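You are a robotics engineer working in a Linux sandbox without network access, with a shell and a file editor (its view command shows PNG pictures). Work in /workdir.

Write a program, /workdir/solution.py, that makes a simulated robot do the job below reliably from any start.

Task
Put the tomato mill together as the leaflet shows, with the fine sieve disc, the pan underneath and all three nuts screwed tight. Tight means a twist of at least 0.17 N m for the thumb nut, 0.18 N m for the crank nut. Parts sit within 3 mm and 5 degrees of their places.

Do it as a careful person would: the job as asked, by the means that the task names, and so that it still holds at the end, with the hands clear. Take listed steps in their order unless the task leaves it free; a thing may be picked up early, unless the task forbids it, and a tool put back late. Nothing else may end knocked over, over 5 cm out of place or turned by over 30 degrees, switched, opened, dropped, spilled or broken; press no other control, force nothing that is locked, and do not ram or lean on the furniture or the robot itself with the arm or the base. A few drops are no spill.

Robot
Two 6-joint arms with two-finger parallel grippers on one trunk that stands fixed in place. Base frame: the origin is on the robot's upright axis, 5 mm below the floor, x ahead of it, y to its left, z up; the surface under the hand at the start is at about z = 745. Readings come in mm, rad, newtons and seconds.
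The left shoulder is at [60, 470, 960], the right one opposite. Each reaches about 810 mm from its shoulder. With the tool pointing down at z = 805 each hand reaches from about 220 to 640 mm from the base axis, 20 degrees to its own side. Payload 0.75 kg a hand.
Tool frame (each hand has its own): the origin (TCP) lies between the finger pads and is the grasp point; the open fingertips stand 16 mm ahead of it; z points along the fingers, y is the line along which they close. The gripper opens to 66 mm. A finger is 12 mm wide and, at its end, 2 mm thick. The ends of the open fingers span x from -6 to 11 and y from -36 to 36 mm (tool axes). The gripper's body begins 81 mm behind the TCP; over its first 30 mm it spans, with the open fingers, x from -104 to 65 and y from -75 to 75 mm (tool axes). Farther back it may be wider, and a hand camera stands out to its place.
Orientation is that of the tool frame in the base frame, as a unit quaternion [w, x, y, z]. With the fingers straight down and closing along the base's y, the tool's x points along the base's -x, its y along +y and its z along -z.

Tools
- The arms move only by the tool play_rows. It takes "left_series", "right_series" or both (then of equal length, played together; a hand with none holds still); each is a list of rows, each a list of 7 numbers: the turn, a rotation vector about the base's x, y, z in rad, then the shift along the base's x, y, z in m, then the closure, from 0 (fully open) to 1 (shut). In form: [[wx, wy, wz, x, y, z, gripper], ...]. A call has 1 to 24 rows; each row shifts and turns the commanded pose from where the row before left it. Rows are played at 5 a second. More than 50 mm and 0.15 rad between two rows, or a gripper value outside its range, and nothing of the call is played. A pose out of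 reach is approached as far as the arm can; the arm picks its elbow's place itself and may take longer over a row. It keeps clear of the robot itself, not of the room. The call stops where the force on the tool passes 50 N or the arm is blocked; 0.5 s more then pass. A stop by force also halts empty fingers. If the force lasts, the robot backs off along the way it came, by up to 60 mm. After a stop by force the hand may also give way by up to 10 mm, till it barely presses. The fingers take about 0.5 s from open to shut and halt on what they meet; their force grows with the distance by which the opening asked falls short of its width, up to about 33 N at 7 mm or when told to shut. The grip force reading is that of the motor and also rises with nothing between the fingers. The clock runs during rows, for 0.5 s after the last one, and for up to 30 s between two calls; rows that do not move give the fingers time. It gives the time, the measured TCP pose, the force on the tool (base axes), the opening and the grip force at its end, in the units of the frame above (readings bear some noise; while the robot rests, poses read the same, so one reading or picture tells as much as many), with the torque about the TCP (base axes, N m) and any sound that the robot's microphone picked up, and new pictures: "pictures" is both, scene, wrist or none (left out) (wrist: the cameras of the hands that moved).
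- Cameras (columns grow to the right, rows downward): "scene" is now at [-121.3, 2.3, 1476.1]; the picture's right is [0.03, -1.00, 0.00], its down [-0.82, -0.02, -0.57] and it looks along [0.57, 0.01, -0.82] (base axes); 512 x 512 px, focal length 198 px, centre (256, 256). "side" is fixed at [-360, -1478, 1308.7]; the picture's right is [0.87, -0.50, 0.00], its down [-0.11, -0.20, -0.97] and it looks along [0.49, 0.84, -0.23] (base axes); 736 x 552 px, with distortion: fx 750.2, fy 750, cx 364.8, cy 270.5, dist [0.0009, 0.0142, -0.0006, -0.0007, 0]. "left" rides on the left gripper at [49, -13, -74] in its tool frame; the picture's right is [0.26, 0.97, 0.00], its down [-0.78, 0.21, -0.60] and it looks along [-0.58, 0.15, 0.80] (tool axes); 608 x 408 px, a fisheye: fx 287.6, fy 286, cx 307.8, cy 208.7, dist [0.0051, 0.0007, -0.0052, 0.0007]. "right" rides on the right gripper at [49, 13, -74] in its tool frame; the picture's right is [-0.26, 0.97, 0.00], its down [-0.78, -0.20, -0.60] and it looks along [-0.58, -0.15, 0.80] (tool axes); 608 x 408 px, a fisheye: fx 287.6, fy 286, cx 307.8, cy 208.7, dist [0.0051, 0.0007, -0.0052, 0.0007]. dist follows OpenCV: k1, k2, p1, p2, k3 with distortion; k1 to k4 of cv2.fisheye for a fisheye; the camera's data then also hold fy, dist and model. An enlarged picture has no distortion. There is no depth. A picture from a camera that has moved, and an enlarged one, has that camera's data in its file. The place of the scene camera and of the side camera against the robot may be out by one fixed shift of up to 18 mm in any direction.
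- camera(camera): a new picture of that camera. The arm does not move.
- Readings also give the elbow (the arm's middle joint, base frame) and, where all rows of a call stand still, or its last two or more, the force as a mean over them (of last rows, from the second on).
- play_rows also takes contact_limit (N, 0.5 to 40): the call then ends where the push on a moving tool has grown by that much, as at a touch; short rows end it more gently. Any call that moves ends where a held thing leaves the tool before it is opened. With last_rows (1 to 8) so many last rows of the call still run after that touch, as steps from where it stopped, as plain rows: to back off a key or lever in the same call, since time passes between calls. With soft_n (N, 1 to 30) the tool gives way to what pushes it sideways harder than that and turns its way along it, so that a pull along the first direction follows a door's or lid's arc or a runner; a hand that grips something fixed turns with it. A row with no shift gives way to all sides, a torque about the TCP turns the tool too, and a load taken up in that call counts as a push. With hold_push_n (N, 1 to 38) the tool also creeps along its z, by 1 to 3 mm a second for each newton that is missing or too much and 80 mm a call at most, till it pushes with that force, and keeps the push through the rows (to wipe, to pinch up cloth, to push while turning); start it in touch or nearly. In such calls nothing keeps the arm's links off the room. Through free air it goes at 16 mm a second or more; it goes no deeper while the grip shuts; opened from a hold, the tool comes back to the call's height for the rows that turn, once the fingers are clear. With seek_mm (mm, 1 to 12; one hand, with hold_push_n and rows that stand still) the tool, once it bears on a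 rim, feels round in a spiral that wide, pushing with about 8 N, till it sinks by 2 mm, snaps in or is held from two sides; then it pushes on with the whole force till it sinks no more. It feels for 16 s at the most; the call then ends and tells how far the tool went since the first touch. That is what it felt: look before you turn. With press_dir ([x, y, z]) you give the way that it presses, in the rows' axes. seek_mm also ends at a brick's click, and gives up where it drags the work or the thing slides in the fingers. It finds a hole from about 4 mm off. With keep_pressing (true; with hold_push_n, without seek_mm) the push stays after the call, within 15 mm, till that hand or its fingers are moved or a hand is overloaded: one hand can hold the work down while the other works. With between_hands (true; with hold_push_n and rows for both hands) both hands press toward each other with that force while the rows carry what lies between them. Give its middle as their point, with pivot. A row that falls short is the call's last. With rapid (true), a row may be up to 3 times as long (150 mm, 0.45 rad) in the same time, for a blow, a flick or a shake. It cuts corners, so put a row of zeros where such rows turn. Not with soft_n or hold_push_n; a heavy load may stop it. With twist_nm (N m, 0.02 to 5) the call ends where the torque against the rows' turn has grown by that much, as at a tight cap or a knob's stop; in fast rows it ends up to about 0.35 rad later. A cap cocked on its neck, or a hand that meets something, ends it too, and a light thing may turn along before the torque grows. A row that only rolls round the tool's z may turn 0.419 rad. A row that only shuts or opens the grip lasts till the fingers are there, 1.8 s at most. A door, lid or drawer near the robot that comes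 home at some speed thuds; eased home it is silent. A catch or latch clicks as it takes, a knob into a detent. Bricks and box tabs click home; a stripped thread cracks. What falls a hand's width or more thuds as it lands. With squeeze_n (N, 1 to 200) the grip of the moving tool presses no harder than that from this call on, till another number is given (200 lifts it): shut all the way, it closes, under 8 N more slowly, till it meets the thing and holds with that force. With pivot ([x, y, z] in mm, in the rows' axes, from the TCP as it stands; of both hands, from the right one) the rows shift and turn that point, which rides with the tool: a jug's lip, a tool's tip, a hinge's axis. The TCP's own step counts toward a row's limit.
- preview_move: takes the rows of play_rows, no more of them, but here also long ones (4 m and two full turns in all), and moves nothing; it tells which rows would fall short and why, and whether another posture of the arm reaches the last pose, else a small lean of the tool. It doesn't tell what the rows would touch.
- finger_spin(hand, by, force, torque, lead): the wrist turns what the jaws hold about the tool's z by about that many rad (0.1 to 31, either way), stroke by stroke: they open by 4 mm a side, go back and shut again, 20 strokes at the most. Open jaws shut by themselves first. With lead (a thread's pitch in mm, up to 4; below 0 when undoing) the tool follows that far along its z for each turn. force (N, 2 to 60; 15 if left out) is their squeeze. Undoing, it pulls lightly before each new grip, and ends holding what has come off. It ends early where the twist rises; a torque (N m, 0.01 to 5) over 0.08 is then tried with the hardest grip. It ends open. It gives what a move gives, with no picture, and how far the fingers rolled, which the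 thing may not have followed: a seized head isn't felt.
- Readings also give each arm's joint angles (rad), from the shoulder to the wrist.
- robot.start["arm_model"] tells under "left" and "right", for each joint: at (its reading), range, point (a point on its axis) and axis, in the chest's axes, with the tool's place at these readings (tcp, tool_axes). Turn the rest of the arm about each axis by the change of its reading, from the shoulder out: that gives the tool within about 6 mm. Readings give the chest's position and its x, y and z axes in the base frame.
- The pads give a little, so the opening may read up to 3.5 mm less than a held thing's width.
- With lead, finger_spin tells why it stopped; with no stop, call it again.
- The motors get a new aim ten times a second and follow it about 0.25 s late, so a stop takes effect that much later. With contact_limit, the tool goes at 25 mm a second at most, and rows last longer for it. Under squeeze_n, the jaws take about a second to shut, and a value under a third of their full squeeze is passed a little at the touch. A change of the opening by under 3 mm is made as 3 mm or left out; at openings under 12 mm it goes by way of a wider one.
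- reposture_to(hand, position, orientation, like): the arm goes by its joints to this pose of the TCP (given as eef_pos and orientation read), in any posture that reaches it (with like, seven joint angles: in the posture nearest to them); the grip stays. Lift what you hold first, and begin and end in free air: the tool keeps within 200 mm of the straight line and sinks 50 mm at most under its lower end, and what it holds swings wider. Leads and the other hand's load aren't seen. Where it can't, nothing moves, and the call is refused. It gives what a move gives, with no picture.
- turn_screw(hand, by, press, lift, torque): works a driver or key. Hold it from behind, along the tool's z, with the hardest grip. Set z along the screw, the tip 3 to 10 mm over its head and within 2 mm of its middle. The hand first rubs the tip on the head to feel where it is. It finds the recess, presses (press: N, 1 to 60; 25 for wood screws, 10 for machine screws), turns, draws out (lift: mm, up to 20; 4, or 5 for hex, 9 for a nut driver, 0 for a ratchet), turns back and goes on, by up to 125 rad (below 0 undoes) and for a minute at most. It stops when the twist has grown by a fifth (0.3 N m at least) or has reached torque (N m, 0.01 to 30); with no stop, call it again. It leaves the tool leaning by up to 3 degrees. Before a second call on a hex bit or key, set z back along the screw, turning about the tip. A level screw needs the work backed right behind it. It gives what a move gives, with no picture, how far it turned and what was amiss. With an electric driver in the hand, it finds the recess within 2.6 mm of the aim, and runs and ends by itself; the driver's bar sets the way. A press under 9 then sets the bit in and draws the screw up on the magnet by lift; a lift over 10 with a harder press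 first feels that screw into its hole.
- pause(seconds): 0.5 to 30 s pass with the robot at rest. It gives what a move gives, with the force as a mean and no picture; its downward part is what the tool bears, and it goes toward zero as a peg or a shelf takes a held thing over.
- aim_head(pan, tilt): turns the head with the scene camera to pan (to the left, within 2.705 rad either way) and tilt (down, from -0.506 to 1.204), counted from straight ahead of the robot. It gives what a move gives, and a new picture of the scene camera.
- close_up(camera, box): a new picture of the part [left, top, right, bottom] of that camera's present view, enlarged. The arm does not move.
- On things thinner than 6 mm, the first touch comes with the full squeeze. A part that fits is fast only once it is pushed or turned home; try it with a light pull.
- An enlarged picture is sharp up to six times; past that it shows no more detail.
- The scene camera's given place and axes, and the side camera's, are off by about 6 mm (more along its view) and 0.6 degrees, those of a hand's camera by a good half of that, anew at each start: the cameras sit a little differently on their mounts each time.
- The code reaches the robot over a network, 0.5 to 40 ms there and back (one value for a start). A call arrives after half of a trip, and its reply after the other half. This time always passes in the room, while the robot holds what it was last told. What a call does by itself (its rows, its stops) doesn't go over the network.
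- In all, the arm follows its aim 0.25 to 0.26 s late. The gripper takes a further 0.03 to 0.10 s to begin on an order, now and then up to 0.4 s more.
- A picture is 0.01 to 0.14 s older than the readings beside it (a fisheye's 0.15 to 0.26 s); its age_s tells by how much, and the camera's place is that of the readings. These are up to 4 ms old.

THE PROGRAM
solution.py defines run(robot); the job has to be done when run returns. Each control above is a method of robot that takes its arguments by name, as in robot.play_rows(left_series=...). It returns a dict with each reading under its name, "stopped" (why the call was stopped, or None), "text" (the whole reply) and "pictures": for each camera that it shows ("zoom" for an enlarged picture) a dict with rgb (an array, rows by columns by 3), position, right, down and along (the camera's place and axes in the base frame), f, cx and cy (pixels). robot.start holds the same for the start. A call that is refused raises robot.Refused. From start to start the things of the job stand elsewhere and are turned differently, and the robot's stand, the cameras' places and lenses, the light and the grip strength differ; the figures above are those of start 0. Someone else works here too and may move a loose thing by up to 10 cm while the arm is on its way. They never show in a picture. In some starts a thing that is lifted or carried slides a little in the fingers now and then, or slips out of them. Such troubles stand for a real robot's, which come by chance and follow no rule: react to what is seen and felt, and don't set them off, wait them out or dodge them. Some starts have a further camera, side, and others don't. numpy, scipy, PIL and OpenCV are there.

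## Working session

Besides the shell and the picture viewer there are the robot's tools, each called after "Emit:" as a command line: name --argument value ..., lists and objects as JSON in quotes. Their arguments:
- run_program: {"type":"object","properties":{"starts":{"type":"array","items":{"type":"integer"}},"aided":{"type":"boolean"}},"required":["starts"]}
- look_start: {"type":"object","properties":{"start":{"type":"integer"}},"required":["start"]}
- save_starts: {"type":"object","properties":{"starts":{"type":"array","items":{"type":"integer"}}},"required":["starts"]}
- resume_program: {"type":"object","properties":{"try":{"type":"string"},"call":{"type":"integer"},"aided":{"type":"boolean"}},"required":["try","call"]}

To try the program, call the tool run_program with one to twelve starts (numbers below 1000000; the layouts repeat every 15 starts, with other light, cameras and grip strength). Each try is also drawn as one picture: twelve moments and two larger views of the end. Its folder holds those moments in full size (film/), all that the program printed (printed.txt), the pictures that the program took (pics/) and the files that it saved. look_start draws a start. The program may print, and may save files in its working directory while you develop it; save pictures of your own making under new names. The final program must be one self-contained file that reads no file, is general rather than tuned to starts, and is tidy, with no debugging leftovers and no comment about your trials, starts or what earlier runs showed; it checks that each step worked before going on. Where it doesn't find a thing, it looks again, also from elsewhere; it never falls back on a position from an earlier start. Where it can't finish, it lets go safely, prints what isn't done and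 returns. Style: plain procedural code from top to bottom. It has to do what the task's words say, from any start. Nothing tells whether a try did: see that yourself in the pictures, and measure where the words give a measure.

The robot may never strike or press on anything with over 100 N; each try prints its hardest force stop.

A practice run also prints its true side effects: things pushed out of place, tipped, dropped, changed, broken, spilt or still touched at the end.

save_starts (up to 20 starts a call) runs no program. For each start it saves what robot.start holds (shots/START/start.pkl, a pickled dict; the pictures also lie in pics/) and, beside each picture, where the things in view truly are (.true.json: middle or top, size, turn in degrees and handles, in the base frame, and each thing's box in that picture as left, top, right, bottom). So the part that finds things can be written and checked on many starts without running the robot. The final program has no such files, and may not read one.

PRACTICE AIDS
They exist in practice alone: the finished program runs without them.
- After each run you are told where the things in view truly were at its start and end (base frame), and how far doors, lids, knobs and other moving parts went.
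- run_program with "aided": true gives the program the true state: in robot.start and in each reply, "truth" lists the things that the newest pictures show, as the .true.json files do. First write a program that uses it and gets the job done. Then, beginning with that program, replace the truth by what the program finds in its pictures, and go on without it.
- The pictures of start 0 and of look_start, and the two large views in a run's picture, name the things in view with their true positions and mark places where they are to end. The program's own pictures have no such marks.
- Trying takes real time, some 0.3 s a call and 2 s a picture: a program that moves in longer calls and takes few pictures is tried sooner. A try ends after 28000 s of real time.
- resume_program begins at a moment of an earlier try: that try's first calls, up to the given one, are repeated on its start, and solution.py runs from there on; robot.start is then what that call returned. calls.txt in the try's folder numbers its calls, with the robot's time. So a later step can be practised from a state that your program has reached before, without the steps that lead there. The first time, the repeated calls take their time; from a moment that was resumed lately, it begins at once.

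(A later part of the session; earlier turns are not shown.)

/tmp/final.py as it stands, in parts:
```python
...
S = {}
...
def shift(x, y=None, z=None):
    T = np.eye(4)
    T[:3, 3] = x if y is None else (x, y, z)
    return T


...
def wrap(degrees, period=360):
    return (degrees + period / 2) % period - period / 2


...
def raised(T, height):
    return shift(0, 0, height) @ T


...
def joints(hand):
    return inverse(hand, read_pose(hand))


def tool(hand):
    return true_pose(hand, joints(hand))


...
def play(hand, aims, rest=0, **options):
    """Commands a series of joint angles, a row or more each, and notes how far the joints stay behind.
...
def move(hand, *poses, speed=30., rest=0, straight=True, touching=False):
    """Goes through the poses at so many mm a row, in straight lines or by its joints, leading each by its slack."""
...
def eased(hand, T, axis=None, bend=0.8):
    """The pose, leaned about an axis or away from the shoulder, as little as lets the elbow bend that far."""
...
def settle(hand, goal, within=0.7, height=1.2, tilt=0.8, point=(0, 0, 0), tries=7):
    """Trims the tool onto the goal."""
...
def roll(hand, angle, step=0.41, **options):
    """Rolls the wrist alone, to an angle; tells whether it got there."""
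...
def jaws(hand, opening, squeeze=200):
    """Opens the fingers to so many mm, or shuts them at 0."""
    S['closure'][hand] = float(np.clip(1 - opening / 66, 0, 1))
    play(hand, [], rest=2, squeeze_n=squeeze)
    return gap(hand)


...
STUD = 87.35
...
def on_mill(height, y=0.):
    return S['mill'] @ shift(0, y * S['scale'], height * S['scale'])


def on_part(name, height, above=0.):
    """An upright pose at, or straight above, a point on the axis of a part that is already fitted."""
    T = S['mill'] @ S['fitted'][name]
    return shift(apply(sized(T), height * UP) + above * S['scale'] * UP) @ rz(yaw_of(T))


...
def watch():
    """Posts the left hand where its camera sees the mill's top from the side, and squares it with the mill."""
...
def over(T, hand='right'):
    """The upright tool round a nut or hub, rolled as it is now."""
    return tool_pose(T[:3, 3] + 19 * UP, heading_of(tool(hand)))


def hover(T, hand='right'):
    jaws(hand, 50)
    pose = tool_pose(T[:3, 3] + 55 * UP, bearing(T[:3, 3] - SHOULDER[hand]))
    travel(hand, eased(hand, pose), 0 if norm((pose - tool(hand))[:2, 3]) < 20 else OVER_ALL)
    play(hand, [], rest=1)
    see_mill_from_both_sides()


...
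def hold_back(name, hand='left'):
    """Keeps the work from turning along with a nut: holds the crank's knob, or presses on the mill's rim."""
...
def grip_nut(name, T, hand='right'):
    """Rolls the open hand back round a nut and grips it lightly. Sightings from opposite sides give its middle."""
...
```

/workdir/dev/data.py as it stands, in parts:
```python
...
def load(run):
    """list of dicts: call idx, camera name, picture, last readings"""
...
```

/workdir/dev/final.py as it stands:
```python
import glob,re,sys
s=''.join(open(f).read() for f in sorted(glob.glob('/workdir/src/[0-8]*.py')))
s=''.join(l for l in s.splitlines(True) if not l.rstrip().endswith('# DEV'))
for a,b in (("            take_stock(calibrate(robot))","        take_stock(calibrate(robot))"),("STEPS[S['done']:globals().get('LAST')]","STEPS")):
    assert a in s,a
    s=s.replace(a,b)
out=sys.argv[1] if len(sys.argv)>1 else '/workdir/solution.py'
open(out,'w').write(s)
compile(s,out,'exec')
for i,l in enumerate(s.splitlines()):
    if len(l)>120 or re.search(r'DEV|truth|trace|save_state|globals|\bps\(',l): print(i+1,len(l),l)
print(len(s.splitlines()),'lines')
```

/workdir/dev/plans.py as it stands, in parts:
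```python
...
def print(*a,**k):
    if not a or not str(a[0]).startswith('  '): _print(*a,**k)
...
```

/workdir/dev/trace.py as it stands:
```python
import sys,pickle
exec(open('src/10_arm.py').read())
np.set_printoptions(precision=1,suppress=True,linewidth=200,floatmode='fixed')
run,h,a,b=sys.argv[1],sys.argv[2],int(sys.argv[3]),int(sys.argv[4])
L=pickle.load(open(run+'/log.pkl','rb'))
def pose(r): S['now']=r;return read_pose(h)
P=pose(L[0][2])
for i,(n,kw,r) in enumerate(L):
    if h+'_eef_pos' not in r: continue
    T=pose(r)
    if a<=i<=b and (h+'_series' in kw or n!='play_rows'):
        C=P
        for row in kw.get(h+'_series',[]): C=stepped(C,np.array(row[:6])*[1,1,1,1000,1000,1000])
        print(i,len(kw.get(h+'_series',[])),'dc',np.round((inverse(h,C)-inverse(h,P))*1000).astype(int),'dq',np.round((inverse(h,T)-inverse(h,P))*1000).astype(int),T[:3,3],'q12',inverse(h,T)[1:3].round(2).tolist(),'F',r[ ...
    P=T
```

View /workdir/runs/043_start65/film.png

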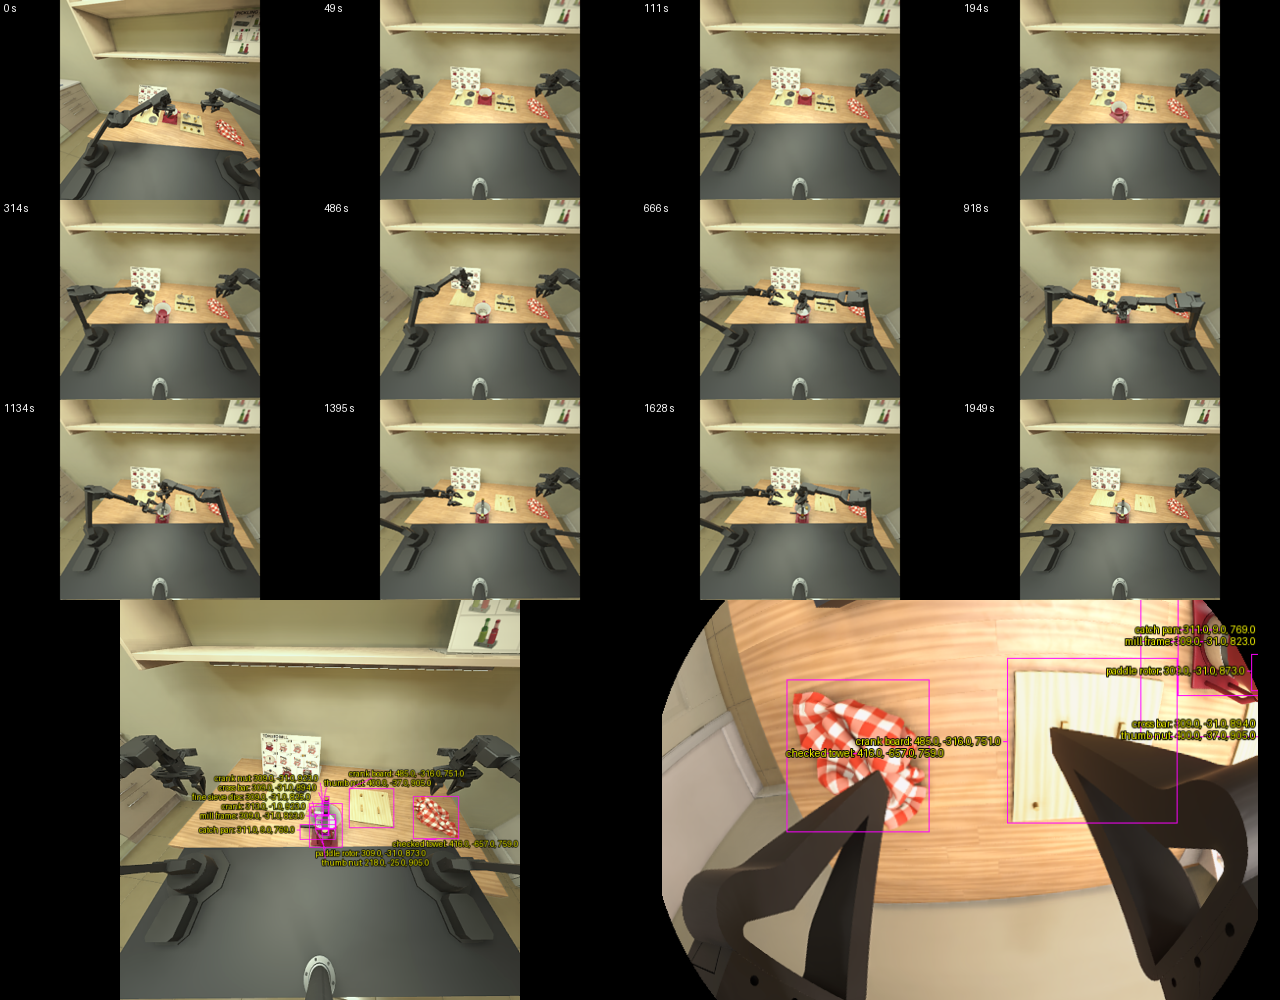

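```bash
cd /workdir && python3 - <<'E'
import pickle,glob
for run in sorted(glob.glob('runs/04[12]_start*'))+sorted(glob.glob('runs/039_start*'))+sorted(glob.glob('runs/040_start*')):
    try: L=pickle.load(open(run+'/log.pkl','rb'))
    except Exception as e: print(run,e); continue
    for i,(n,kw,r) in enumerate(L):
        if r.get('stopped') and 'force on the tool' in r['stopped']:
            h='right' if 'right hand' in r['stopped'] else 'left'
            print(run,i,h,r['stopped'][:18],'rows',len(kw[h+'_series']),'pos',r[h+'_eef_pos'],r[h+'_joint angles'],r[h+'_finger_gap'],r['time_s'])
E
grep -n -i "stop" runs/043_start56/calls.txt | head -5; head -3 runs/043_start56/calls.txt; grep -n -B6 -A3 "force on" runs/042_start52/out.txt | cut -c1-200
```

```text
runs/041_start36 68 left stopped in row 15  rows 24 pos [445.9, 53.7, 885.2] [0.958, 0.721, 0.0, 1.117, -0.428, 1.173, -0.391] 4.7 140.8
runs/041_start42 68 left stopped in row 23  rows 24 pos [456.7, 85.3, 896.1] [0.878, 0.6, 0.0, 1.285, -0.353, 1.045, -0.586] 5.7 141.4
runs/041_start42 366 right stopped in row 5 ( rows 24 pos [605.0, -139.6, 854.8] [0.583, 0.904, 0.0, 0.864, -0.141, 1.018, -0.002] 11.2 599.9
runs/041_start42 367 right stopped in row 19  rows 24 pos [601.8, -142.1, 853.3] [0.583, 0.89, 0.0, 0.895, -0.145, 1.007, 0.0] 11.2 604.1
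runs/041_start42 368 right stopped in row 16  rows 24 pos [596.8, -145.7, 848.6] [0.583, 0.885, 0.0, 0.916, -0.148, 1.014, 0.0] 11.2 607.8
runs/041_start42 369 right stopped in row 24  rows 24 pos [590.0, -150.5, 848.2] [0.585, 0.864, 0.0, 0.951, -0.154, 1.021, 0.002] 11.2 613.1
runs/041_start42 494 right stopped in row 6 ( rows 24 pos [619.4, -105.9, 837.7] [0.606, 0.967, 0.0, 0.836, -0.126, 0.848, -0.436] 11.2 899.7
runs/041_start42 495 right stopped in row 24  rows 24 pos [614.7, -108.7, 833.5] [0.607, 0.958, 0.0, 0.859, -0.129, 0.852, -0.436] 11.2 905.1
runs/041_start42 496 right stopped in row 24  rows 24 pos [609.1, -112.1, 833.4] [0.607, 0.939, 0.0, 0.894, -0.127, 0.853, -0.438] 11.2 910.5
runs/041_start42 497 right stopped in row 21  rows 24 pos [603.6, -115.5, 833.3] [0.607, 0.92, 0.0, 0.925, -0.129, 0.857, -0.436] 11.2 915.1
runs/042_start52 99 left stopped in row 4 ( rows 4 pos [242.6, 199.6, 890.4] [1.0, -0.127, 0.0, 2.377, -0.075, 0.525, -1.389] 5.6 179.5
runs/039_start26 68 left stopped in row 13  rows 24 pos [508.2, -15.8, 889.4] [0.862, 0.869, 0.0, 0.853, -0.155, 0.915, -0.607] 4.3 145.6
runs/039_start6 68 left stopped in row 12  rows 24 pos [498.3, 41.5, 886.1] [0.876, 0.859, 0.0, 0.85, -0.34, 1.204, -0.412] 4.2 142.9
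runs/039_start6 95 left stopped in row 15  rows 24 pos [492.7, 44.2, 886.2] [0.885, 0.843, 0.0, 0.878, -0.358, 1.211, -0.421] 4.2 205.1
runs/039_start6 123 left stopped in row 18  rows 24 pos [487.3, 46.6, 886.4] [0.892, 0.841, 0.0, 0.878, -0.36, 1.241, -0.443] 3.9 276.9
runs/039_start6 159 left stopped in row 23  rows 24 pos [479.5, 53.2, 882.8] [0.901, 0.819, 0.0, 0.935, -0.38, 1.237, -0.447] 4.2 363.6
runs/040_start26 68 left stopped in row 21  rows 24 pos [424.2, 8.9, 887.5] [1.021, 0.733, 0.0, 1.089, -0.403, 1.094, -0.483] 4.6 143.2
1 5.4 s play_rows
2 7.3 s play_rows
3 9.8 s play_rows
16-86   see frame [33] 0.86 [284.9 101.9 739.8 yaw -4.3 tilt -0.0 -0.0]
17-86   see frame [33] 0.87 [284.8 101.9 739.8 yaw -4.3 tilt -0.0 -0.0]
18-87   see frame [39] 0.86 0.86 [284.8 101.9 739.9 yaw -4.3 tilt -0.0 -0.0]
19-93   see frame [40] 0.81 0.81 [284.2 102.6 739.6 yaw -4.2 tilt -0.1 -0.1]
20-97   slid left 164 [308.0 141.9 739.8 yaw -33.9 tilt -0.0 -0.0] [-13.  -4.  -5.] 6.2 0.04 [-5.4, -7.1, 1.3]
21-98   slid [-8. -2. -3.] 6.5
22:99 Trying again, as the left arm stopped: stopped in row 4 (left hand): the force on the tool passed its limit at 53 N (the readings are from after the stop); the commanded pose is now the measured
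23-111   search frame [(0.71, [281, 150], 0), (0.19, [305, 174], 0), (0.14, [283, 25], 0)]
24-111   see frame [41] 0.76 [281.7 150.3 739.8 yaw -35.6 tilt -0.0 -0.0]
25-111   see frame [41] 0.76 [281.5 150.2 739.8 yaw -35.6 tilt 0.0 -0.0]
```

```bash
cd /workdir && python3 dev/trace.py runs/042_start52 left 92 102; echo; python3 dev/trace.py runs/041_start36 left 64 71; python3 - <<'E'
import pickle
L=pickle.load(open('runs/042_start52/log.pkl','rb'))
print(L[99][2]['text'][:700]); print(L[99][1])
E
sed -n 60,80p runs/043_start56/calls.txt | tr '\n' ';'
```

```text
92 1 dc [0 0 0 0 0 0] dq [0 0 0 0 0 0] [195.4 132.5 933.6] q12 [-0.03, 2.1] F [0.5, -2.3, 5.4] 0.15 66.0 
94 2 dc [0 0 0 0 0 0] dq [ 1  2  1 -1 -1  1] [195.5 132.7 932.8] q12 [-0.03, 2.1] F [0.2, 0.0, 3.7] 0.05 31.9 
95 5 dc [  49  120   33   54 -153  -43] dq [  44  123   29   58 -148  -53] [212.3 125.5 886.0] q12 [0.1, 2.13] F [-0.5, -1.9, 3.4] 0.08 31.9 
96 2 dc [0 0 0 0 0 0] dq [ 0  0  2 -2 -5  7] [211.8 125.4 885.3] q12 [0.1, 2.13] F [-2.1, -0.1, 6.3] -0.1 5.0 
97 18 dc [ 357 -248  214 -399 -195 1146] dq [ 322 -231  218 -411 -184 1132] [246.6 193.8 900.2] q12 [-0.13, 2.35] F [-5.4, -7.1, 1.3] 0.04 6.2 
98 1 dc [40 -2  2 -1  0  1] dq [ 19  -7  -1 -14   1  33] [250.8 196.1 902.8] q12 [-0.14, 2.35] F [-8.4, -5.7, 4.8] -0.15 6.5 
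99 4 dc [-61  57  27  -3 -62  -1] dq [-22  14  31  25 -25 -26] [242.6 199.6 890.4] q12 [-0.13, 2.38] F [-1.7, 2.5, -0.6] 0.08 5.6 stopped in row 4 (left hand): the force on the tool passed i
100 1 dc [0 0 0 0 0 0] dq [-1  1  0  1  2 -2] [242.4 199.7 890.2] q12 [-0.13, 2.38] F [-2.3, 2.3, -0.9] 0.01 5.6 
101 2 dc [0 0 0 0 0 0] dq [ 1  0  2 -4 -4  2] [242.1 199.7 889.7] q12 [-0.13, 2.38] F [-2.3, -1.0, 2.7] 0.01 18.3 
102 5 dc [  -8 -138  -24  -16  155   11] dq [  -4 -129  -19  -12  146   10] [233.9 210.7 926.5] q12 [-0.26, 2.36] F [0.7, -0.5, -8.0] 0.0 17.4 

64 2 dc [0 0 0 0 0 0] dq [ 0  3 -3  0  1  0] [479.1  45.5 929.3] q12 [0.66, 1.09] F [-4.4, 5.7, 0.6] -0.02 32.0 
65 9 dc [ 25 114 -66   2 -65   8] dq [ 18 110 -46   4 -62  -1] [496.6  39.3 883.9] q12 [0.77, 1.05] F [-11.8, 11.6, 1.0] 0.07 32.0 
66 1 dc [ 4  0 -5 -5  1  5] dq [ 6  1 -2 -1 -8  2] [500.1  40.0 884.7] q12 [0.77, 1.04] F [-6.0, 7.2, 0.8] 0.1 32.0 
67 2 dc [0 0 0 0 0 0] dq [ 2  0 -1 -4 -1  6] [500.6  40.2 885.0] q12 [0.77, 1.04] F [-8.5, 10.1, -0.4] -0.06 4.3 
68 24 dc [-246 -247  331  110  125 -157] dq [-100  -48   79  109  187    1] [445.9  53.7 885.2] q12 [0.72, 1.12] F [-3.7, 7.6, 0.2] -0.19 4.7 stopped in row 15 (left hand): the force on the tool passed 
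69 1 dc [0 0 0 0 0 0] dq [ 0  1 -1  0  1  0] [446.1  53.6 885.2] q12 [0.72, 1.12] F [-3.6, 7.2, -0.3] -0.18 4.7 
70 2 dc [0 0 0 0 0 0] dq [ 4  1  0  2 -9 24] [448.8  53.5 885.3] q12 [0.72, 1.12] F [5.5, -7.8, 1.1] 0.08 16.6 
71 8 dc [-24 -80 -18 -10  73  30] dq [-25 -41 -41 -14 100 -18] [434.8  50.4 918.5] q12 [0.68, 1.08] F [4.9, -6.2, -3.9] 0.02 16.6 
time_s: 179.5
left_eef_pos: [242.6, 199.6, 890.4]
left_orientation: [0.174, 0.924, 0.334, 0.059]
left_ft_force: [-1.7, 2.5, -0.6]
left_wrist_torque: [0.0, 0.08, 0.08]
left_finger_gap: 5.6
left_gripper_force: 33.5
left_joint angles: [1.0, -0.127, 0.0, 2.377, -0.075, 0.525, -1.389]
left_elbow: [70.9, 452.1, 1265.0]
right_eef_pos: [299.0, -480.4, 1060.9]
right_orientation: [0.0, -0.003, 1.0, -0.002]
right_ft_force: [0.9, -0.4, 0.9]
right_wrist_torque: [0.05, 0.04, 0.03]
right_finger_gap: 66.0
right_gripper_force: 0.0
right_joint angles: [-0.04, -0.396, 0.0, 1.963, -0.003, 1.574, -0.049]
right_elbow: [-1.0, -468.0, 1259.9]
left joints allow a turn about the tool's z of: [1.571, -4.363]
chest pos
{'left_series': [[0.017336219079114083, 0.015652868387168284, -0.06029727320705741, -0.018970228130970015, -0.009011016780139328, -0.011229183495680445, 1.0], [-3.64829437126753e-05, 5.565945139671495e-05, -0.00012054611925813734, -1.973087790139516e-05, -5.6911673012308485e-05, -0.003921662857089586, 1.0], [-3.7648129539150785e-05, 5.756362708903686e-05, -0.00012047098724754869, -2.0216570798993416e-05, -5.6928676777204144e-05, -0.003922169096646939, 1.0], [-3.8857688996714124e-05, 5.955540859385193e-05, -0.00012040715944104118, -2.0727060214767336e-05, -5.694247609230274e-05, -0.003922672136169695, 1.0]]}
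60 130.7 s play_rows;61 132.5 s play_rows;62 134.0 s play_rows;63 134.8 s play_rows;64 134.8 s close_up;65 136.2 s play_rows;66 138.7 s play_rows;67 139.4 s play_rows;68 140.6 s play_rows;69 145.2 s play_rows;70 145.9 s play_rows;71 146.9 s play_rows;72 149.0 s play_rows;73 150.6 s play_rows;74 155.9 s play_rows;75 161.3 s play_rows;76 163.4 s play_rows;77 163.4 s close_up;78 163.5 s close_up;79 163.5 s close_up;80 163.5 s close_up;
```

```bash
cd /workdir && sed -n 1,149p src/10_arm.py
```

```text
"""Puts the tomato mill together as its leaflet shows.

The arms and cameras are calibrated against each other, and things are measured by fitting their edges to pictures.
The mill is drawn within reach of both arms; then each part is fitted and checked. The steps are listed at the end.
"""
import itertools

import cv2
import numpy as np
from scipy.optimize import least_squares
from scipy.spatial import ConvexHull
from scipy.spatial.transform import Rotation

HANDS = ('left', 'right')
CAMERAS = HANDS + ('scene',)
SIDE = {'left': 1, 'right': -1}
UP = np.array([0., 0., 1.])
LEVEL = np.eye(3)[:2]

# The middle of the table, and how thick the boards are on which the parts lie, in mm.
MIDDLE = np.array([480., 0., 745.])
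BOARD = 9.6

# The arms, in mm.
SHOULDER = {hand: np.array([60., 470. * SIDE[hand], 960.]) for hand in HANDS}
UPPER_ARM = np.array([59.55, 0., 300.])
FOREARM, WRIST = 300., 199.8

# What the program knows: the robot, its newest readings, the calibration and where the things are.
S = {}


class Trouble(Exception):
    """A step did not work out."""


# ---------------------------------------------------------------- poses (4 x 4 matrices, mm)

def shift(x, y=None, z=None):
    T = np.eye(4)
    T[:3, 3] = x if y is None else (x, y, z)
    return T


def turn(vector):
    T = np.eye(4)
    T[:3, :3] = cv2.Rodrigues(np.array(vector, float))[0]
    return T


def rx(degrees):
    return turn([np.radians(degrees), 0, 0])


def ry(degrees):
    return turn([0, np.radians(degrees), 0])


def rz(degrees):
    return turn([0, 0, np.radians(degrees)])


def inv(T):
    return np.linalg.inv(T)


def norm(v):
    return np.linalg.norm(v, axis=-1)


def unit(v):
    return v / np.maximum(norm(v), 1e-9)[..., None]


def apply(T, points):
    return np.asarray(points, float) @ T[:3, :3].T + T[:3, 3]


def wrap(degrees, period=360):
    return (degrees + period / 2) % period - period / 2


def bearing(v):
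    return np.degrees(np.arctan2(v[1], v[0]))


def yaw_of(T):
    return bearing([T[0, 0] + T[1, 1], T[1, 0] - T[0, 1]])


def heading_of(T):
    return bearing(T[:3, 2] - T[:3, 0])


def tilt_of(T):
    return np.degrees(np.arccos(np.clip(T[2, 2], -1, 1)))


def between(A, B):
    """The turn and the shift, along the base's axes, that lead from A to B."""
    return np.r_[Rotation.from_matrix(B[:3, :3] @ A[:3, :3].T).as_rotvec(), B[:3, 3] - A[:3, 3]]


def stepped(T, step):
    """T turned about its own origin and shifted, along the base's axes."""
    N = turn(step[:3]) @ T
    N[:3, 3] = T[:3, 3] + step[3:6]
    return N


def raised(T, height):
    return shift(0, 0, height) @ T


def tool_pose(point, heading, lean=0., roll=0.):
    """The tool at a point. Its camera looks toward the heading and its fingers lean that way; then it rolls."""
    return shift(point) @ rz(heading) @ ry(-lean) @ rz(roll) @ ry(180)


# ---------------------------------------------------------------- kinematics

def forward(hand, q):
    a = np.degrees(q)
    return (shift(SHOULDER[hand]) @ rz(a[0]) @ ry(a[1]) @ shift(UPPER_ARM) @ ry(a[2]) @ shift(0, 0, FOREARM)
            @ rz(a[3]) @ ry(a[4]) @ rz(a[5]) @ shift(0, 0, WRIST))


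def inverse(hand, T):
    wrist = T[:3, 3] - WRIST * T[:3, 2] - SHOULDER[hand]
    upper, crook = norm(UPPER_ARM), np.arctan2(UPPER_ARM[0], UPPER_ARM[2])
    bend = np.arccos(np.clip((wrist @ wrist - upper ** 2 - FOREARM ** 2) / (2 * upper * FOREARM), -1, 1))
    waist = np.arctan2(wrist[1], wrist[0])
    shoulder = (np.arctan2(norm(wrist[:2]), wrist[2]) - crook
                - np.arctan2(FOREARM * np.sin(bend), upper + FOREARM * np.cos(bend)))
    M = (turn([0, 0, waist]) @ turn([0, shoulder + bend + crook, 0])).T @ T
    return np.array([waist, shoulder, bend + crook, np.arctan2(M[1, 2], M[0, 2]),
                     np.arccos(np.clip(M[2, 2], -1, 1)), np.arctan2(M[2, 1], -M[2, 0])])


def true_pose(hand, q):
    """Where the tool truly is when the joints read q."""
    return S['base'][hand] @ forward(hand, q + S['offsets'][hand])


def joints_for(hand, T):
    """What the joints read when the tool truly is at T."""
    return inverse(hand, inv(S['base'][hand]) @ T) - S['offsets'][hand]
```

```bash
cd /workdir && cat dev/full.py; cat dev/build.sh; cat dev/log.py | head -120; cat dev/res.sh; cat src/31_parts.py
```

```text
main=run
#!/bin/sh
# usage: dev/build.sh mainfile  (mainfile defines main(robot))
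cd /workdir
(cat src/[1-8]*.py; echo "np.set_printoptions(precision=3,suppress=True,linewidth=200)"; cat dev/devtools.py "$@" dev/log.py) > solution.py
python3 -m py_compile solution.py
import pickle as _pk, time as _tm
class _Log:
    def __init__(s, robot):
        s._r=robot; s.start=robot.start; s.Refused=robot.Refused; s.log=[('start',{},s._strip(robot.start))]; s.n=0
    def _strip(s,r):
        d={k:v for k,v in r.items() if k!='pictures'}
        d['pictures']={c:{k:v for k,v in p.items() if k!='rgb'} for c,p in (r.get('pictures') or {}).items()}
        return d
    def __getattr__(s,name):
        f=getattr(s._r,name)
        def g(**kw):
            s.n+=1
            try:
                r=f(**kw)
            except s.Refused as e:
                s.log.append((name,kw,{'refused':str(e)})); raise
            s.log.append((name,kw,s._strip(r)))
            return r
        return g
    def save(s):
        _pk.dump(s.log,open('log.pkl','wb'))
def run(robot):
    R=_Log(robot)
    t=_tm.time()
    try:
        main(R)
    finally:
        R.save(); save_views(); save_state("end"); print('real',round(_tm.time()-t),'cpu',round(_tm.process_time()))
#!/bin/sh
# usage: dev/res.sh RUN STATE MAINFILE : build a program that resumes from a saved state
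cd /workdir
python3 - "$1" "$2" <<'P' > /tmp/blob.py
import sys,base64,pickle,glob
r,s=sys.argv[1].split('_');f='/workdir/runs/%03d_start%s/state_%s.pkl'%(int(r),s,sys.argv[2]);b=open(f,'rb').read()
print('BLOB=%r'%base64.b64encode(b).decode());print(f,'call',pickle.loads(b)['call'],file=sys.stderr)
P
dev/build.sh /tmp/blob.py "$3"
# Each thing stands on its origin, with x pointing away from its front; sizes are scaled to what is seen.
STUD = 87.35
SHAPES = {
    'frame': box(-66, 66, -85, 85, 1.3, 6.6) + ring(51.8, 9) + ring(55.3, 70.6) + ring(44.2, 71.8)
    + wall(55.3, 70.6, 55.3, 89, 3.5) + wall(55.3, 89, 75, 145.6, 3.7) + ring(75, 145.6) + ring(71.3, 145.6)
    + sum((rod(4.3, 8, 95, 33.1 * i, 74 * j) for i in (-1, 1) for j in (-1, 1)), [])
    + sum((box(-12, 12, 75 * j, 100.5 * j, 138.2, 145) + rod(2.8, 145, 163.4, 0, STUD * j)
           + ring(2.2, 164.4, 0, STUD * j) for j in (-1, 1)), []),
    'pan': wall(48.3, 2.5, 51.6, 41, 2) + ring(51.9, 42.7) + ring(48.3, 2.4) + ring(47, 2)
    + box(-126, -53, -8.15, 8.15, 32.25, 38.7) + solid(circle(48, 0, count=18), circle(48, 2, count=18)),
    'disc': rod(50.8, 0, 2) + ring(50.8, 1.6) + drum(8.55, 2, 17.2) + ring(5, 17.2),
    'rotor': drum(10.4, 13.7, 32.6) + rod(5.67, 32.6, 78) + ring(5.67, 78) + box(-3.25, 3.25, -3.25, 3.25, 79, 89.6)
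    + rod(2.75, 89.6, 99) + ring(2.2, 100) + blade(46.4, -89, 190, 0.8, 28.8),
    'spring': rod(8.85, 1.5, 31) + ring(8.85, 31) + ring(7.05, 31) + ring(8.85, 1.5),
    'bar': box(-12.25, 12.25, -100.6, 100.6, 0.3, 7.4) + ring(6.3, 7.4) + ring(3.55, 7.4, 0, STUD)
    + ring(3.55, 7.4, 0, -STUD),
    'thumb nut': drum(11.8, 3.7, 13.2) + ring(3.1, 13.2) + drum(7.1, 0, 3.7) + ring(3.95, 0),
    'crank': rod(10.1, 1, 10.7) + rounded(ring(9.1, 1) + ring(9.1, 10.7), 1) + oblong(-3.55, 3.55, -3.55, 3.55, 11.7)
    + rounded(oblong(-64.5, 0, -5.1, 5.1, 1) + oblong(-64.5, 0, -5.1, 5.1, 3.4), 1)
    + side(7, 5, 10.4, 11.5, -58.2) + rod(10.4, 11.5, 34, -58.2) + rounded(ring(6.8, 34.1, -58.2), 3.6),
    'crank nut': drum(12.35, 0, 14.3) + ring(10.45, 16.2) + ring(3.95, 0),
    'tip': rod(2.8, -10, -1) + ring(2.2, 0),
}
TEXTURES = {'spring': sum((ring(8.9, z) for z in (9, 16, 23)), [])}
ROUND = ('disc', 'spring', 'thumb nut', 'crank nut')

# The ranges of log(red / green), of log(green / blue) and of the strength of a thing's pattern.
LOOKS = {'grey': ([-0.2, -0.2, 0], [0.3, 0.35, 9]), 'frame': ([0.3, -0.3, 0], [1.3, 0.7, 9]),
         'crank': ([-0.1, -0.1, 0], [0.4, 0.7, 9]), 'thumb nut': ([0, 0.45, 0], [0.7, 2.5, 9]),
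         'spring': ([-0.2, -0.2, 0.27], [0.3, 0.35, 9])}
```

```bash
cd /workdir && cat dev/devtools.py; grep -h "TIGHTEN" runs/042_start4[4678]/trace.txt | cut -c1-260; grep -h "FITTED crank nut" -B12 runs/042_start44/out.txt | cut -c1-200
```

```text
import pickle as _pk
_VIEWS=[]
_snap=snap
def snap(camera,box):
    v=_snap(camera,box)
    v['id']=len(_VIEWS)
    _VIEWS.append({k:(a.copy() if hasattr(a,'copy') else a) for k,a in v.items() if k!='rgb'}|{'call':S['robot'].n,'tag':S.get('tag',''),'fits':[]})
    cv2.imwrite('v_%03d.jpg'%v['id'],v['rgb'][...,::-1],[cv2.IMWRITE_JPEG_QUALITY,97,cv2.IMWRITE_JPEG_SAMPLING_FACTOR,cv2.IMWRITE_JPEG_SAMPLING_FACTOR_444])
    return v
_fit=fit
def fit(views,shape,T,*a,**k):
    f,N=_fit(views,shape,T,*a,**k)
    name=([n for n in SHAPES if SHAPES[n] is shape]+['?'])[0]
    for v in views:
        if v['rgb'].shape[1]<1000: _VIEWS[v['id']]['fits'].append((name,T,N,f))
    return f,N
def save_state(name):
    _pk.dump({k:v for k,v in S.items() if k not in('robot','lens','now')}|{'now':{k:v for k,v in S['now'].items() if k!='pictures'},'lens':{c:{a:(b if a!='rgb' else b.shape) for a,b in p.items()} for c,p in S['lens'].items()},'call':S['robot'].n},open('state_%s.pkl'%name,'wb'))
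def save_views():
    _pk.dump(_VIEWS,open('views.pkl','wb'))
def load_state(robot,blob=None):
    import base64
    S.update(_pk.loads(base64.b64decode(blob or BLOB)));S['robot']=robot;robot.n=S['call']
    for p in S['lens'].values(): p['rgb']=np.zeros(p['rgb'],'u1')
    if 'left_eef_pos' in robot.start: S['now']=robot.start
def ps(T):
    return '[%.1f %.1f %.1f yaw %.1f tilt %.1f %.1f]'%(*T[:3,3],yaw_of(T),*np.degrees(T[:2,2]))
def truth(*names):
    for t in S['robot'].camera(camera='scene').get('truth',[]):
        if any(n in t['name'] for n in names): print('   TRUE',t['name'],t['centre'],t.get('yaw',0)+90,t.get('tilt'),t['foot_top_z'])
def trace(*a):
    print(S['robot'].n,*a,file=open('trace.txt','a'))
_print=print
def print(*a,**k):
    if 'file' in k: return _print(*a,**k)
    _print(S['robot'].n if 'robot' in S else '',*a,file=open('trace.txt','a'),**k)
    _print(S['robot'].n if 'robot' in S else '',*a,file=open('out.txt','a'),**k)
    if not (a and str(a[0]).startswith('  ')): _print(*a,**k)
727   TIGHTEN [0.1, 0.17, 0.09, 0.06, 0.06, 0.06, 0.15, 0.17, 0.12, 0.26, 0.27, 0.18, 0.28, 0.33, 0.28, 0.31, 0.34] 0.229 21.8
926   TIGHTEN [0.22, 0.09, 0.24, 0.23, 0.17, 0.26, 0.18, 0.2, 0.24, 0.28, 0.29, 0.27, 0.26, 0.36, 0.34] 0.164 22.2
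1198   TIGHTEN [0.14, 0.19, 0.2, 0.15, 0.29, 0.27, 0.23, 0.24, 0.27, 0.24, 0.29, 0.23, 0.27, 0.29, 0.26, 0.3, 0.31] 0.182 23.0
766   TIGHTEN [0.1, 0.22, 0.24, 0.29, 0.26, 0.24, 0.31, 0.33] 0.072 22.8
1039   TIGHTEN [0.14, 0.19, 0.22, 0.18, 0.22, 0.25, 0.24, 0.27, 0.3, 0.29, 0.31, 0.26, 0.33, 0.31] 0.153 22.8
1339   TIGHTEN [0.01, 0.07, 0.04, 0.04, 0.06, 0.07, 0.07, 0.04, 0.04, 0.05, 0.06, 0.07, 0.05, 0.08, 0.07, 0.1, 0.12, 0.06, 0.06, 0.04, 0.04, 0.09, 0.06, 0.08, 0.07, 0.06] 0.511 23.6
1362   TIGHTEN [0.18, 0.26, 0.31, 0.34] 0.019 23.6
653   TIGHTEN [0.13, 0.2, 0.24, 0.21, 0.23, 0.3, 0.25, 0.28, 0.26, 0.29, 0.3, 0.28, 0.27, 0.27, 0.29, 0.29, 0.3, 0.3] 0.193 21.8
900   TIGHTEN [0.18, 0.12, 0.14, 0.18, 0.18, 0.14, 0.2, 0.25, 0.27, 0.3, 0.27, 0.3, 0.29, 0.29, 0.18, 0.23, 0.19, 0.25, 0.28, 0.29, 0.24, 0.24, 0.12, 0.23, 0.22, 0.21, 0.15, 0.15, 0.1, 0.08, 0.14, 0.15, 0.06, 0.2, 0.25, 0.21] 0.505 21.8
1219   TIGHTEN [0.09, 0.12, 0.16, 0.15, 0.18, 0.17, 0.24, 0.17, 0.16, 0.22, 0.24, 0.23, 0.3, 0.2, 0.26, 0.26, 0.23, 0.24, 0.25, 0.28, 0.27, 0.24, 0.31, 0.28, 0.2, 0.25, 0.27, 0.24, 0.12, 0.17, 0.26, 0.25, 0.21, 0.3, 0.28, 0.34, 0.32] 0.455 23.4
602   TIGHTEN [0.18, 0.23, 0.3, 0.33] 0.012 22.4
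816   TIGHTEN [0.11, 0.12, 0.14, 0.15, 0.19, 0.19, 0.16, 0.21, 0.24, 0.24, 0.26, 0.26, 0.3, 0.29, 0.27, 0.24, 0.25, 0.32, 0.33] 0.232 22.4
1090   TIGHTEN [0.11, 0.12, 0.15, 0.15, 0.17, 0.15, 0.18, 0.21, 0.21, 0.2, 0.22, 0.2, 0.22, 0.24, 0.25, 0.26, 0.21, 0.27, 0.26, 0.29, 0.26, 0.3, 0.32] 0.288 23.9
1150   left 1.5 23.7 18.7
1159   see crank nut [281, 282] 0.79 0.79 [0.9 -0.6 168.1 yaw 96.0 tilt 0.0 0.0]
1162   see crank nut [283, 284] 0.75 0.73 [-0.5 0.3 168.9 yaw 96.0 tilt 0.0 0.0]
1164   left 0.5 23.7 18.7
1173   see crank nut [285, 286] 0.80 0.80 [0.8 -0.4 168.4 yaw 96.0 tilt 0.0 0.0]
1176   see crank nut [287, 288] 0.53 0.57 [0.0 0.1 168.9 yaw 96.0 tilt 0.0 0.0]
1180   left 0.7 23.5 18.2
1198   TIGHTEN [0.14, 0.19, 0.2, 0.15, 0.29, 0.27, 0.23, 0.24, 0.27, 0.24, 0.29, 0.23, 0.27, 0.29, 0.26, 0.3, 0.31] 0.182 23.0
1198 TIGHT [0.29, 0.3, 0.31] 0.18
1207   see frame [289] 0.62 0.64 [284.8 -51.4 735.4 yaw -95.9 tilt -0.0 0.1]
1208   see frame [290] 0.86 0.86 [285.2 -51.3 735.4 yaw -95.9 tilt -0.0 0.1]
1210   see crank nut [291, 292] 0.85 0.85 [-1.4 0.5 167.9 yaw -11.0 tilt -0.2 0.1]
1210   FITTED crank nut [-1.4 0.5 167.9 yaw -11.0 tilt -0.2 0.1] [-0.  -1.7  0.1]
```

```bash
cd /workdir && cat > dev/audit.py <<'E'
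_run=run
def yaws(tag):
    d={}
    for cam in ('scene','left'):
        for t in S['robot'].camera(camera=cam).get('truth',[]):
            n=t['name']
            if n=='thumb nut': n+=' A' if t['centre'][0]<290 else ' B'
            d[n]=(t.get('yaw'),t.get('tilt'))
        if all(n in d for n in ('crank','paddle rotor','crank nut','mill frame','thumb nut A','thumb nut B')): break
    g=lambda n:(d.get(n,(np.nan,))[0])
    print('  YAW',tag,'crank-mill',wrap(g('crank')-g('mill frame')),'crank-rotor',wrap(g('crank')-g('paddle rotor'),90),'nut-rotor',wrap(g('crank nut')-g('paddle rotor')),'A',wrap(g('thumb nut A')-g('mill frame')),'B',wrap(g('thumb nut B')-g('mill frame')),'tq',S['now']['right_wrist_torque'][2],'tilts',{n:v[1] for n,v in d.items() if v[1]})
_tighten=tighten
def tighten(hand='right'):
    t=_tighten(hand)
    S['tq']=t
    return t
_let_go=let_go
def let_go(hand,opening=0):
    last=S['done']==9 and S.get('tq',0)>0.2
    if last and hand=='right' and opening==50:
        yaws('tight')
        _let_go(hand,42)
        yaws('let go')
        jaws(hand,0,10)
        yaws('light grip')
        for k in range(3):
            roll(hand,joints(hand)[5]-0.04)
            yaws('back %d'%k)
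    _let_go(hand,opening)
    if last and opening in (50,66): yaws('released '+hand)
_fit_nut=fit_nut
def fit_nut(*a):
    S['tq']=0
    return _fit_nut(*a)
def main(robot):
    global clear_away
    _run(robot)
    if S['done']<10: return
    yaws('end')
    for name,seat in (('thumb nut',lambda:on_mill(153.2,-STUD)),('thumb nut',lambda:on_mill(153.2,STUD)),('crank nut',lambda:on_part('crank',6,5.5)))[::-1][:1]+(('thumb nut',lambda:on_mill(153.2,-STUD)),('thumb nut',lambda:on_mill(153.2,STUD))):
        try:
            S['fitted'].pop(name,None)
            watch(); hover(raised(seat(),11))
            move('right',over(seat()),speed=8)
            if name=='crank nut': hold_back(name)
            T=grip_nut(name,seat())
            _let_go('right',42); roll('right',0); settle('right',over(T),0.5,1.5,point=(0,0,10),tries=5); jaws('right',0,14); jaws('right',0)
            tq=[];start=joints('right')[5]
            while joints('right')[5]>start-0.45 and len(tq)<60:
                play('right',[joints('right')+S['lag']['right']-[0,0,0,0,0,0.012]])
                tq.append(-S['now']['right_wrist_torque'][2])
            print('  UNDO',name,tq)
            yaws('undone '+name)
            _let_go('right',50); move('right',eased('right',raised(tool('right'),50)),speed=12)
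            if name=='crank nut':
                _let_go('left',66); move('left', raised(tool('left'), 10), raised(tool('left') @ shift(0, 0, -90), 10), speed=15, rest=1)
        except Trouble as t: print('audit trouble',t)
E
sh dev/build.sh dev/audit.py
```

```text
(no output)
```

Emit:
run_program --starts '[54,55,59,62]' --aided true

```text
start 54: the program ran to its end; ended at 1797 s after 1501 calls; force stops 0; side effects: none; picture: runs/044_start54/film.png
truly, at the start (base frame, mm): mill frame middle [526.0, 62.0, 822.0], turned -93.0 degrees; catch pan middle [550.0, 414.0, 770.0], turned -88.0 degrees; fine sieve disc middle [468.0, 259.0, 757.0], turned -88.0 degrees; paddle rotor middle [609.0, -138.0, 803.0], turned -88.0 degrees; coil spring middle [636.0, -272.0, 765.0], turned -88.0 degrees; cross bar middle [509.0, -193.0, 761.0], turned -88.0 degrees; crank middle [587.0, -234.0, 767.0], turned -88.0 degrees; thumb nut middle [445.0, -123.0, 755.0], turned -88.0 degrees; thumb nut middle [447.0, -190.0, 755.0], turned -88.0 degrees; crank nut middle [449.0, -262.0, 756.0], turned -88.0 degrees; checked towel middle [535.0, -542.0, 760.0], its own corners [[506.0, -536.0, 739.0], [627.0, -483.0, 739.0], [640.0, -573.0, 739.0], [396.0, -648.0, 739.0]], 23% lying open
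truly, at the end (base frame, mm): mill frame middle [279.0, -56.0, 822.0], turned 176.0 degrees; catch pan middle [282.0, -17.0, 769.0], turned 175.0 degrees; fine sieve disc middle [278.0, -56.0, 823.0], turned -137.0 degrees; paddle rotor middle [279.0, -56.0, 870.0], turned 175.0 degrees; coil spring middle [278.0, -56.0, 868.0], turned -154.0 degrees; cross bar middle [279.0, -55.0, 890.0], turned 176.0 degrees; crank middle [281.0, -27.0, 918.0], turned 175.0 degrees; thumb nut middle [191.0, -49.0, 901.0], turned -21.0 degrees; thumb nut middle [367.0, -62.0, 901.0], turned -38.0 degrees; crank nut middle [279.0, -56.0, 918.0], turned 3.0 degrees; crank board middle [545.0, -189.0, 752.0], turned -88.0 degrees; pan board middle [537.0, 337.0, 743.0], turned -88.0 degrees; coarse sieve disc middle [614.0, 264.0, 759.0], turned -88.0 degrees
Trying again, as the pan does not sit in its place.
TIGHT [0.27, 0.32, 0.34] 0.13
TIGHT [0.29, 0.3, 0.33] 0.35
TIGHT [0.27, 0.32, 0.33] 0.04
real 2928 cpu 134

start 55: the program ran to its end; ended at 1850 s after 1564 calls; force stops 0; side effects: none; picture: runs/044_start55/film.png
truly, at the start (base frame, mm): mill frame middle [547.0, 6.0, 824.0], turned -88.0 degrees; catch pan middle [589.0, 349.0, 772.0], turned -92.0 degrees; fine sieve disc middle [504.0, 203.0, 759.0], turned -92.0 degrees; paddle rotor middle [639.0, -221.0, 805.0], turned -93.0 degrees; coil spring middle [657.0, -356.0, 767.0], turned -93.0 degrees; cross bar middle [537.0, -269.0, 763.0], turned -93.0 degrees; crank middle [611.0, -315.0, 769.0], turned -93.0 degrees; thumb nut middle [478.0, -194.0, 757.0], turned -93.0 degrees; thumb nut middle [475.0, -261.0, 757.0], turned -93.0 degrees; crank nut middle [471.0, -332.0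, 758.0], turned -93.0 degrees; crank board middle [570.0, -270.0, 754.0], turned -93.0 degrees; checked towel middle [510.0, -602.0, 763.0], its own corners [[482.0, -594.0, 741.0], [606.0, -550.0, 741.0], [613.0, -640.0, 741.0], [364.0, -698.0, 742.0]], 23% lying open; coarse sieve disc middle [638.0, 199.0, 761.0], turned -92.0 degrees; pan board middle [572.0, 275.0, 745.0], turned -92.0 degrees
truly, at the end (base frame, mm): mill frame middle [294.0, -49.0, 824.0], turned 169.0 degrees; catch pan middle [301.0, -13.0, 771.0], turned 168.0 degrees; fine sieve disc middle [293.0, -50.0, 825.0], turned -135.0 degrees; paddle rotor middle [293.0, -49.0, 871.0], turned 166.0 degrees; coil spring middle [294.0, -50.0, 870.0], turned 155.0 degrees; cross bar middle [293.0, -48.0, 891.0], turned 169.0 degrees; crank middle [300.0, -21.0, 919.0], turned 167.0 degrees; thumb nut middle [207.0, -32.0, 902.0], turned -160.0 degrees; thumb nut middle [380.0, -66.0, 902.0], turned -180.0 degrees; crank nut middle [294.0, -49.0, 920.0], turned -132.0 degrees; crank board middle [571.0, -270.0, 754.0], turned -93.0 degrees; pan board middle [572.0, 275.0, 745.0], turned -92.0 degrees; coarse sieve disc middle [638.0, 199.0, 761.0], turned -92.0 degrees
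Trying again, as the right arm stopped: stopped in row 7 (right hand): the held thing left the tool; the commanded pose is now the measured one.
TIGHT [0.27, 0.3, 0.31] 0.19
TIGHT [0.29, 0.31, 0.33] 0.4
TIGHT [0.29, 0.31, 0.31] 0.51
real 3032 cpu 147

start 59: the program ran to its end; ended at 1928 s after 1608 calls; force stops 0; side effects: none; picture: runs/044_start59/film.png
truly, at the start (base frame, mm): mill frame middle [527.0, 67.0, 817.0], turned -95.0 degrees; catch pan middle [565.0, 418.0, 767.0], turned -87.0 degrees; fine sieve disc middle [491.0, 269.0, 754.0], turned -87.0 degrees; paddle rotor middle [644.0, -141.0, 798.0], turned -88.0 degrees; coil spring middle [671.0, -272.0, 761.0], turned -88.0 degrees; cross bar middle [546.0, -196.0, 758.0], turned -88.0 degrees; crank middle [622.0, -236.0, 764.0], turned -88.0 degrees; thumb nut middle [483.0, -127.0, 751.0], turned -88.0 degrees; thumb nut middle [485.0, -193.0, 751.0], turned -88.0 degrees; crank nut middle [487.0, -263.0, 753.0], turned -88.0 degrees; crank board middle [579.0, -195.0, 749.0], turned -88.0 degrees; pan board middle [555.0, 345.0, 740.0], turned -87.0 degrees
truly, at the end (base frame, mm): mill frame middle [285.0, -49.0, 817.0], turned 164.0 degrees; catch pan middle [297.0, -12.0, 766.0], turned 162.0 degrees; fine sieve disc middle [286.0, -50.0, 819.0], turned -126.0 degrees; paddle rotor middle [286.0, -50.0, 864.0], turned 167.0 degrees; coil spring middle [286.0, -50.0, 863.0], turned 178.0 degrees; cross bar middle [286.0, -49.0, 884.0], turned 164.0 degrees; crank middle [294.0, -23.0, 911.0], turned 164.0 degrees; thumb nut middle [202.0, -25.0, 894.0], turned -81.0 degrees; thumb nut middle [368.0, -73.0, 894.0], turned -150.0 degrees; crank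 nut middle [286.0, -50.0, 912.0], turned -55.0 degrees; crank board middle [579.0, -194.0, 749.0], turned -88.0 degrees; pan board middle [555.0, 345.0, 740.0], turned -87.0 degrees; coarse sieve disc middle [629.0, 276.0, 756.0], turned -87.0 degrees
Trying again, as the pan does not sit in its place.
TIGHT [0.07, 0.08, 0.09] 0.51
Trying again, as the thumb nut is not where it was expected.
TIGHT [0.32, 0.32, 0.33] 0.49
TIGHT [0.31, 0.32, 0.32] 0.16
TIGHT [0.28, 0.3, 0.31] 0.1
real 2942 cpu 154

start 62: the program ran to its end; ended at 1766 s after 1498 calls; force stops 0; side effects: none; picture: runs/044_start62/film.png
truly, at the start (base frame, mm): mill frame middle [585.0, 72.0, 816.0], turned -92.0 degrees; catch pan middle [546.0, 432.0, 766.0], turned -86.0 degrees; fine sieve disc middle [469.0, 276.0, 753.0], turned -86.0 degrees; paddle rotor middle [627.0, -131.0, 798.0], turned -81.0 degrees; coil spring middle [672.0, -258.0, 760.0], turned -81.0 degrees; cross bar middle [538.0, -198.0, 757.0], turned -81.0 degrees; crank middle [619.0, -228.0, 763.0], turned -81.0 degrees; thumb nut middle [466.0, -138.0, 750.0], turned -81.0 degrees; thumb nut middle [476.0, -204.0, 750.0], turned -81.0 degrees; crank nut middle [488.0, -274.0, 752.0], turned -81.0 degrees; crank board middle [571.0, -193.0, 747.0], turned -81.0 degrees; pan board middle [535.0, 356.0, 739.0], turned -86.0 degrees; coarse sieve disc middle [613.0, 285.0, 755.0], turned -86.0 degrees
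truly, at the end (base frame, mm): mill frame middle [281.0, -54.0, 816.0], turned 174.0 degrees; catch pan middle [285.0, -17.0, 765.0], turned 174.0 degrees; fine sieve disc middle [281.0, -54.0, 818.0], turned -136.0 degrees; paddle rotor middle [281.0, -54.0, 864.0], turned 178.0 degrees; coil spring middle [281.0, -55.0, 862.0], turned -165.0 degrees; cross bar middle [281.0, -53.0, 884.0], turned 174.0 degrees; crank middle [282.0, -25.0, 911.0], turned 178.0 degrees; thumb nut middle [195.0, -46.0, 894.0], turned -100.0 degrees; thumb nut middle [368.0, -63.0, 894.0], turned -118.0 degrees; crank nut middle [281.0, -54.0, 912.0], turned -64.0 degrees; crank board middle [570.0, -193.0, 747.0], turned -81.0 degrees; pan board middle [535.0, 356.0, 739.0], turned -86.0 degrees; coarse sieve disc middle [613.0, 285.0, 755.0], turned -86.0 degrees
TIGHT [0.3, 0.32, 0.33] 0.2
TIGHT [0.27, 0.29, 0.29] 0.51
TIGHT [0.3, 0.3, 0.3] 0.12
real 3049 cpu 116
```

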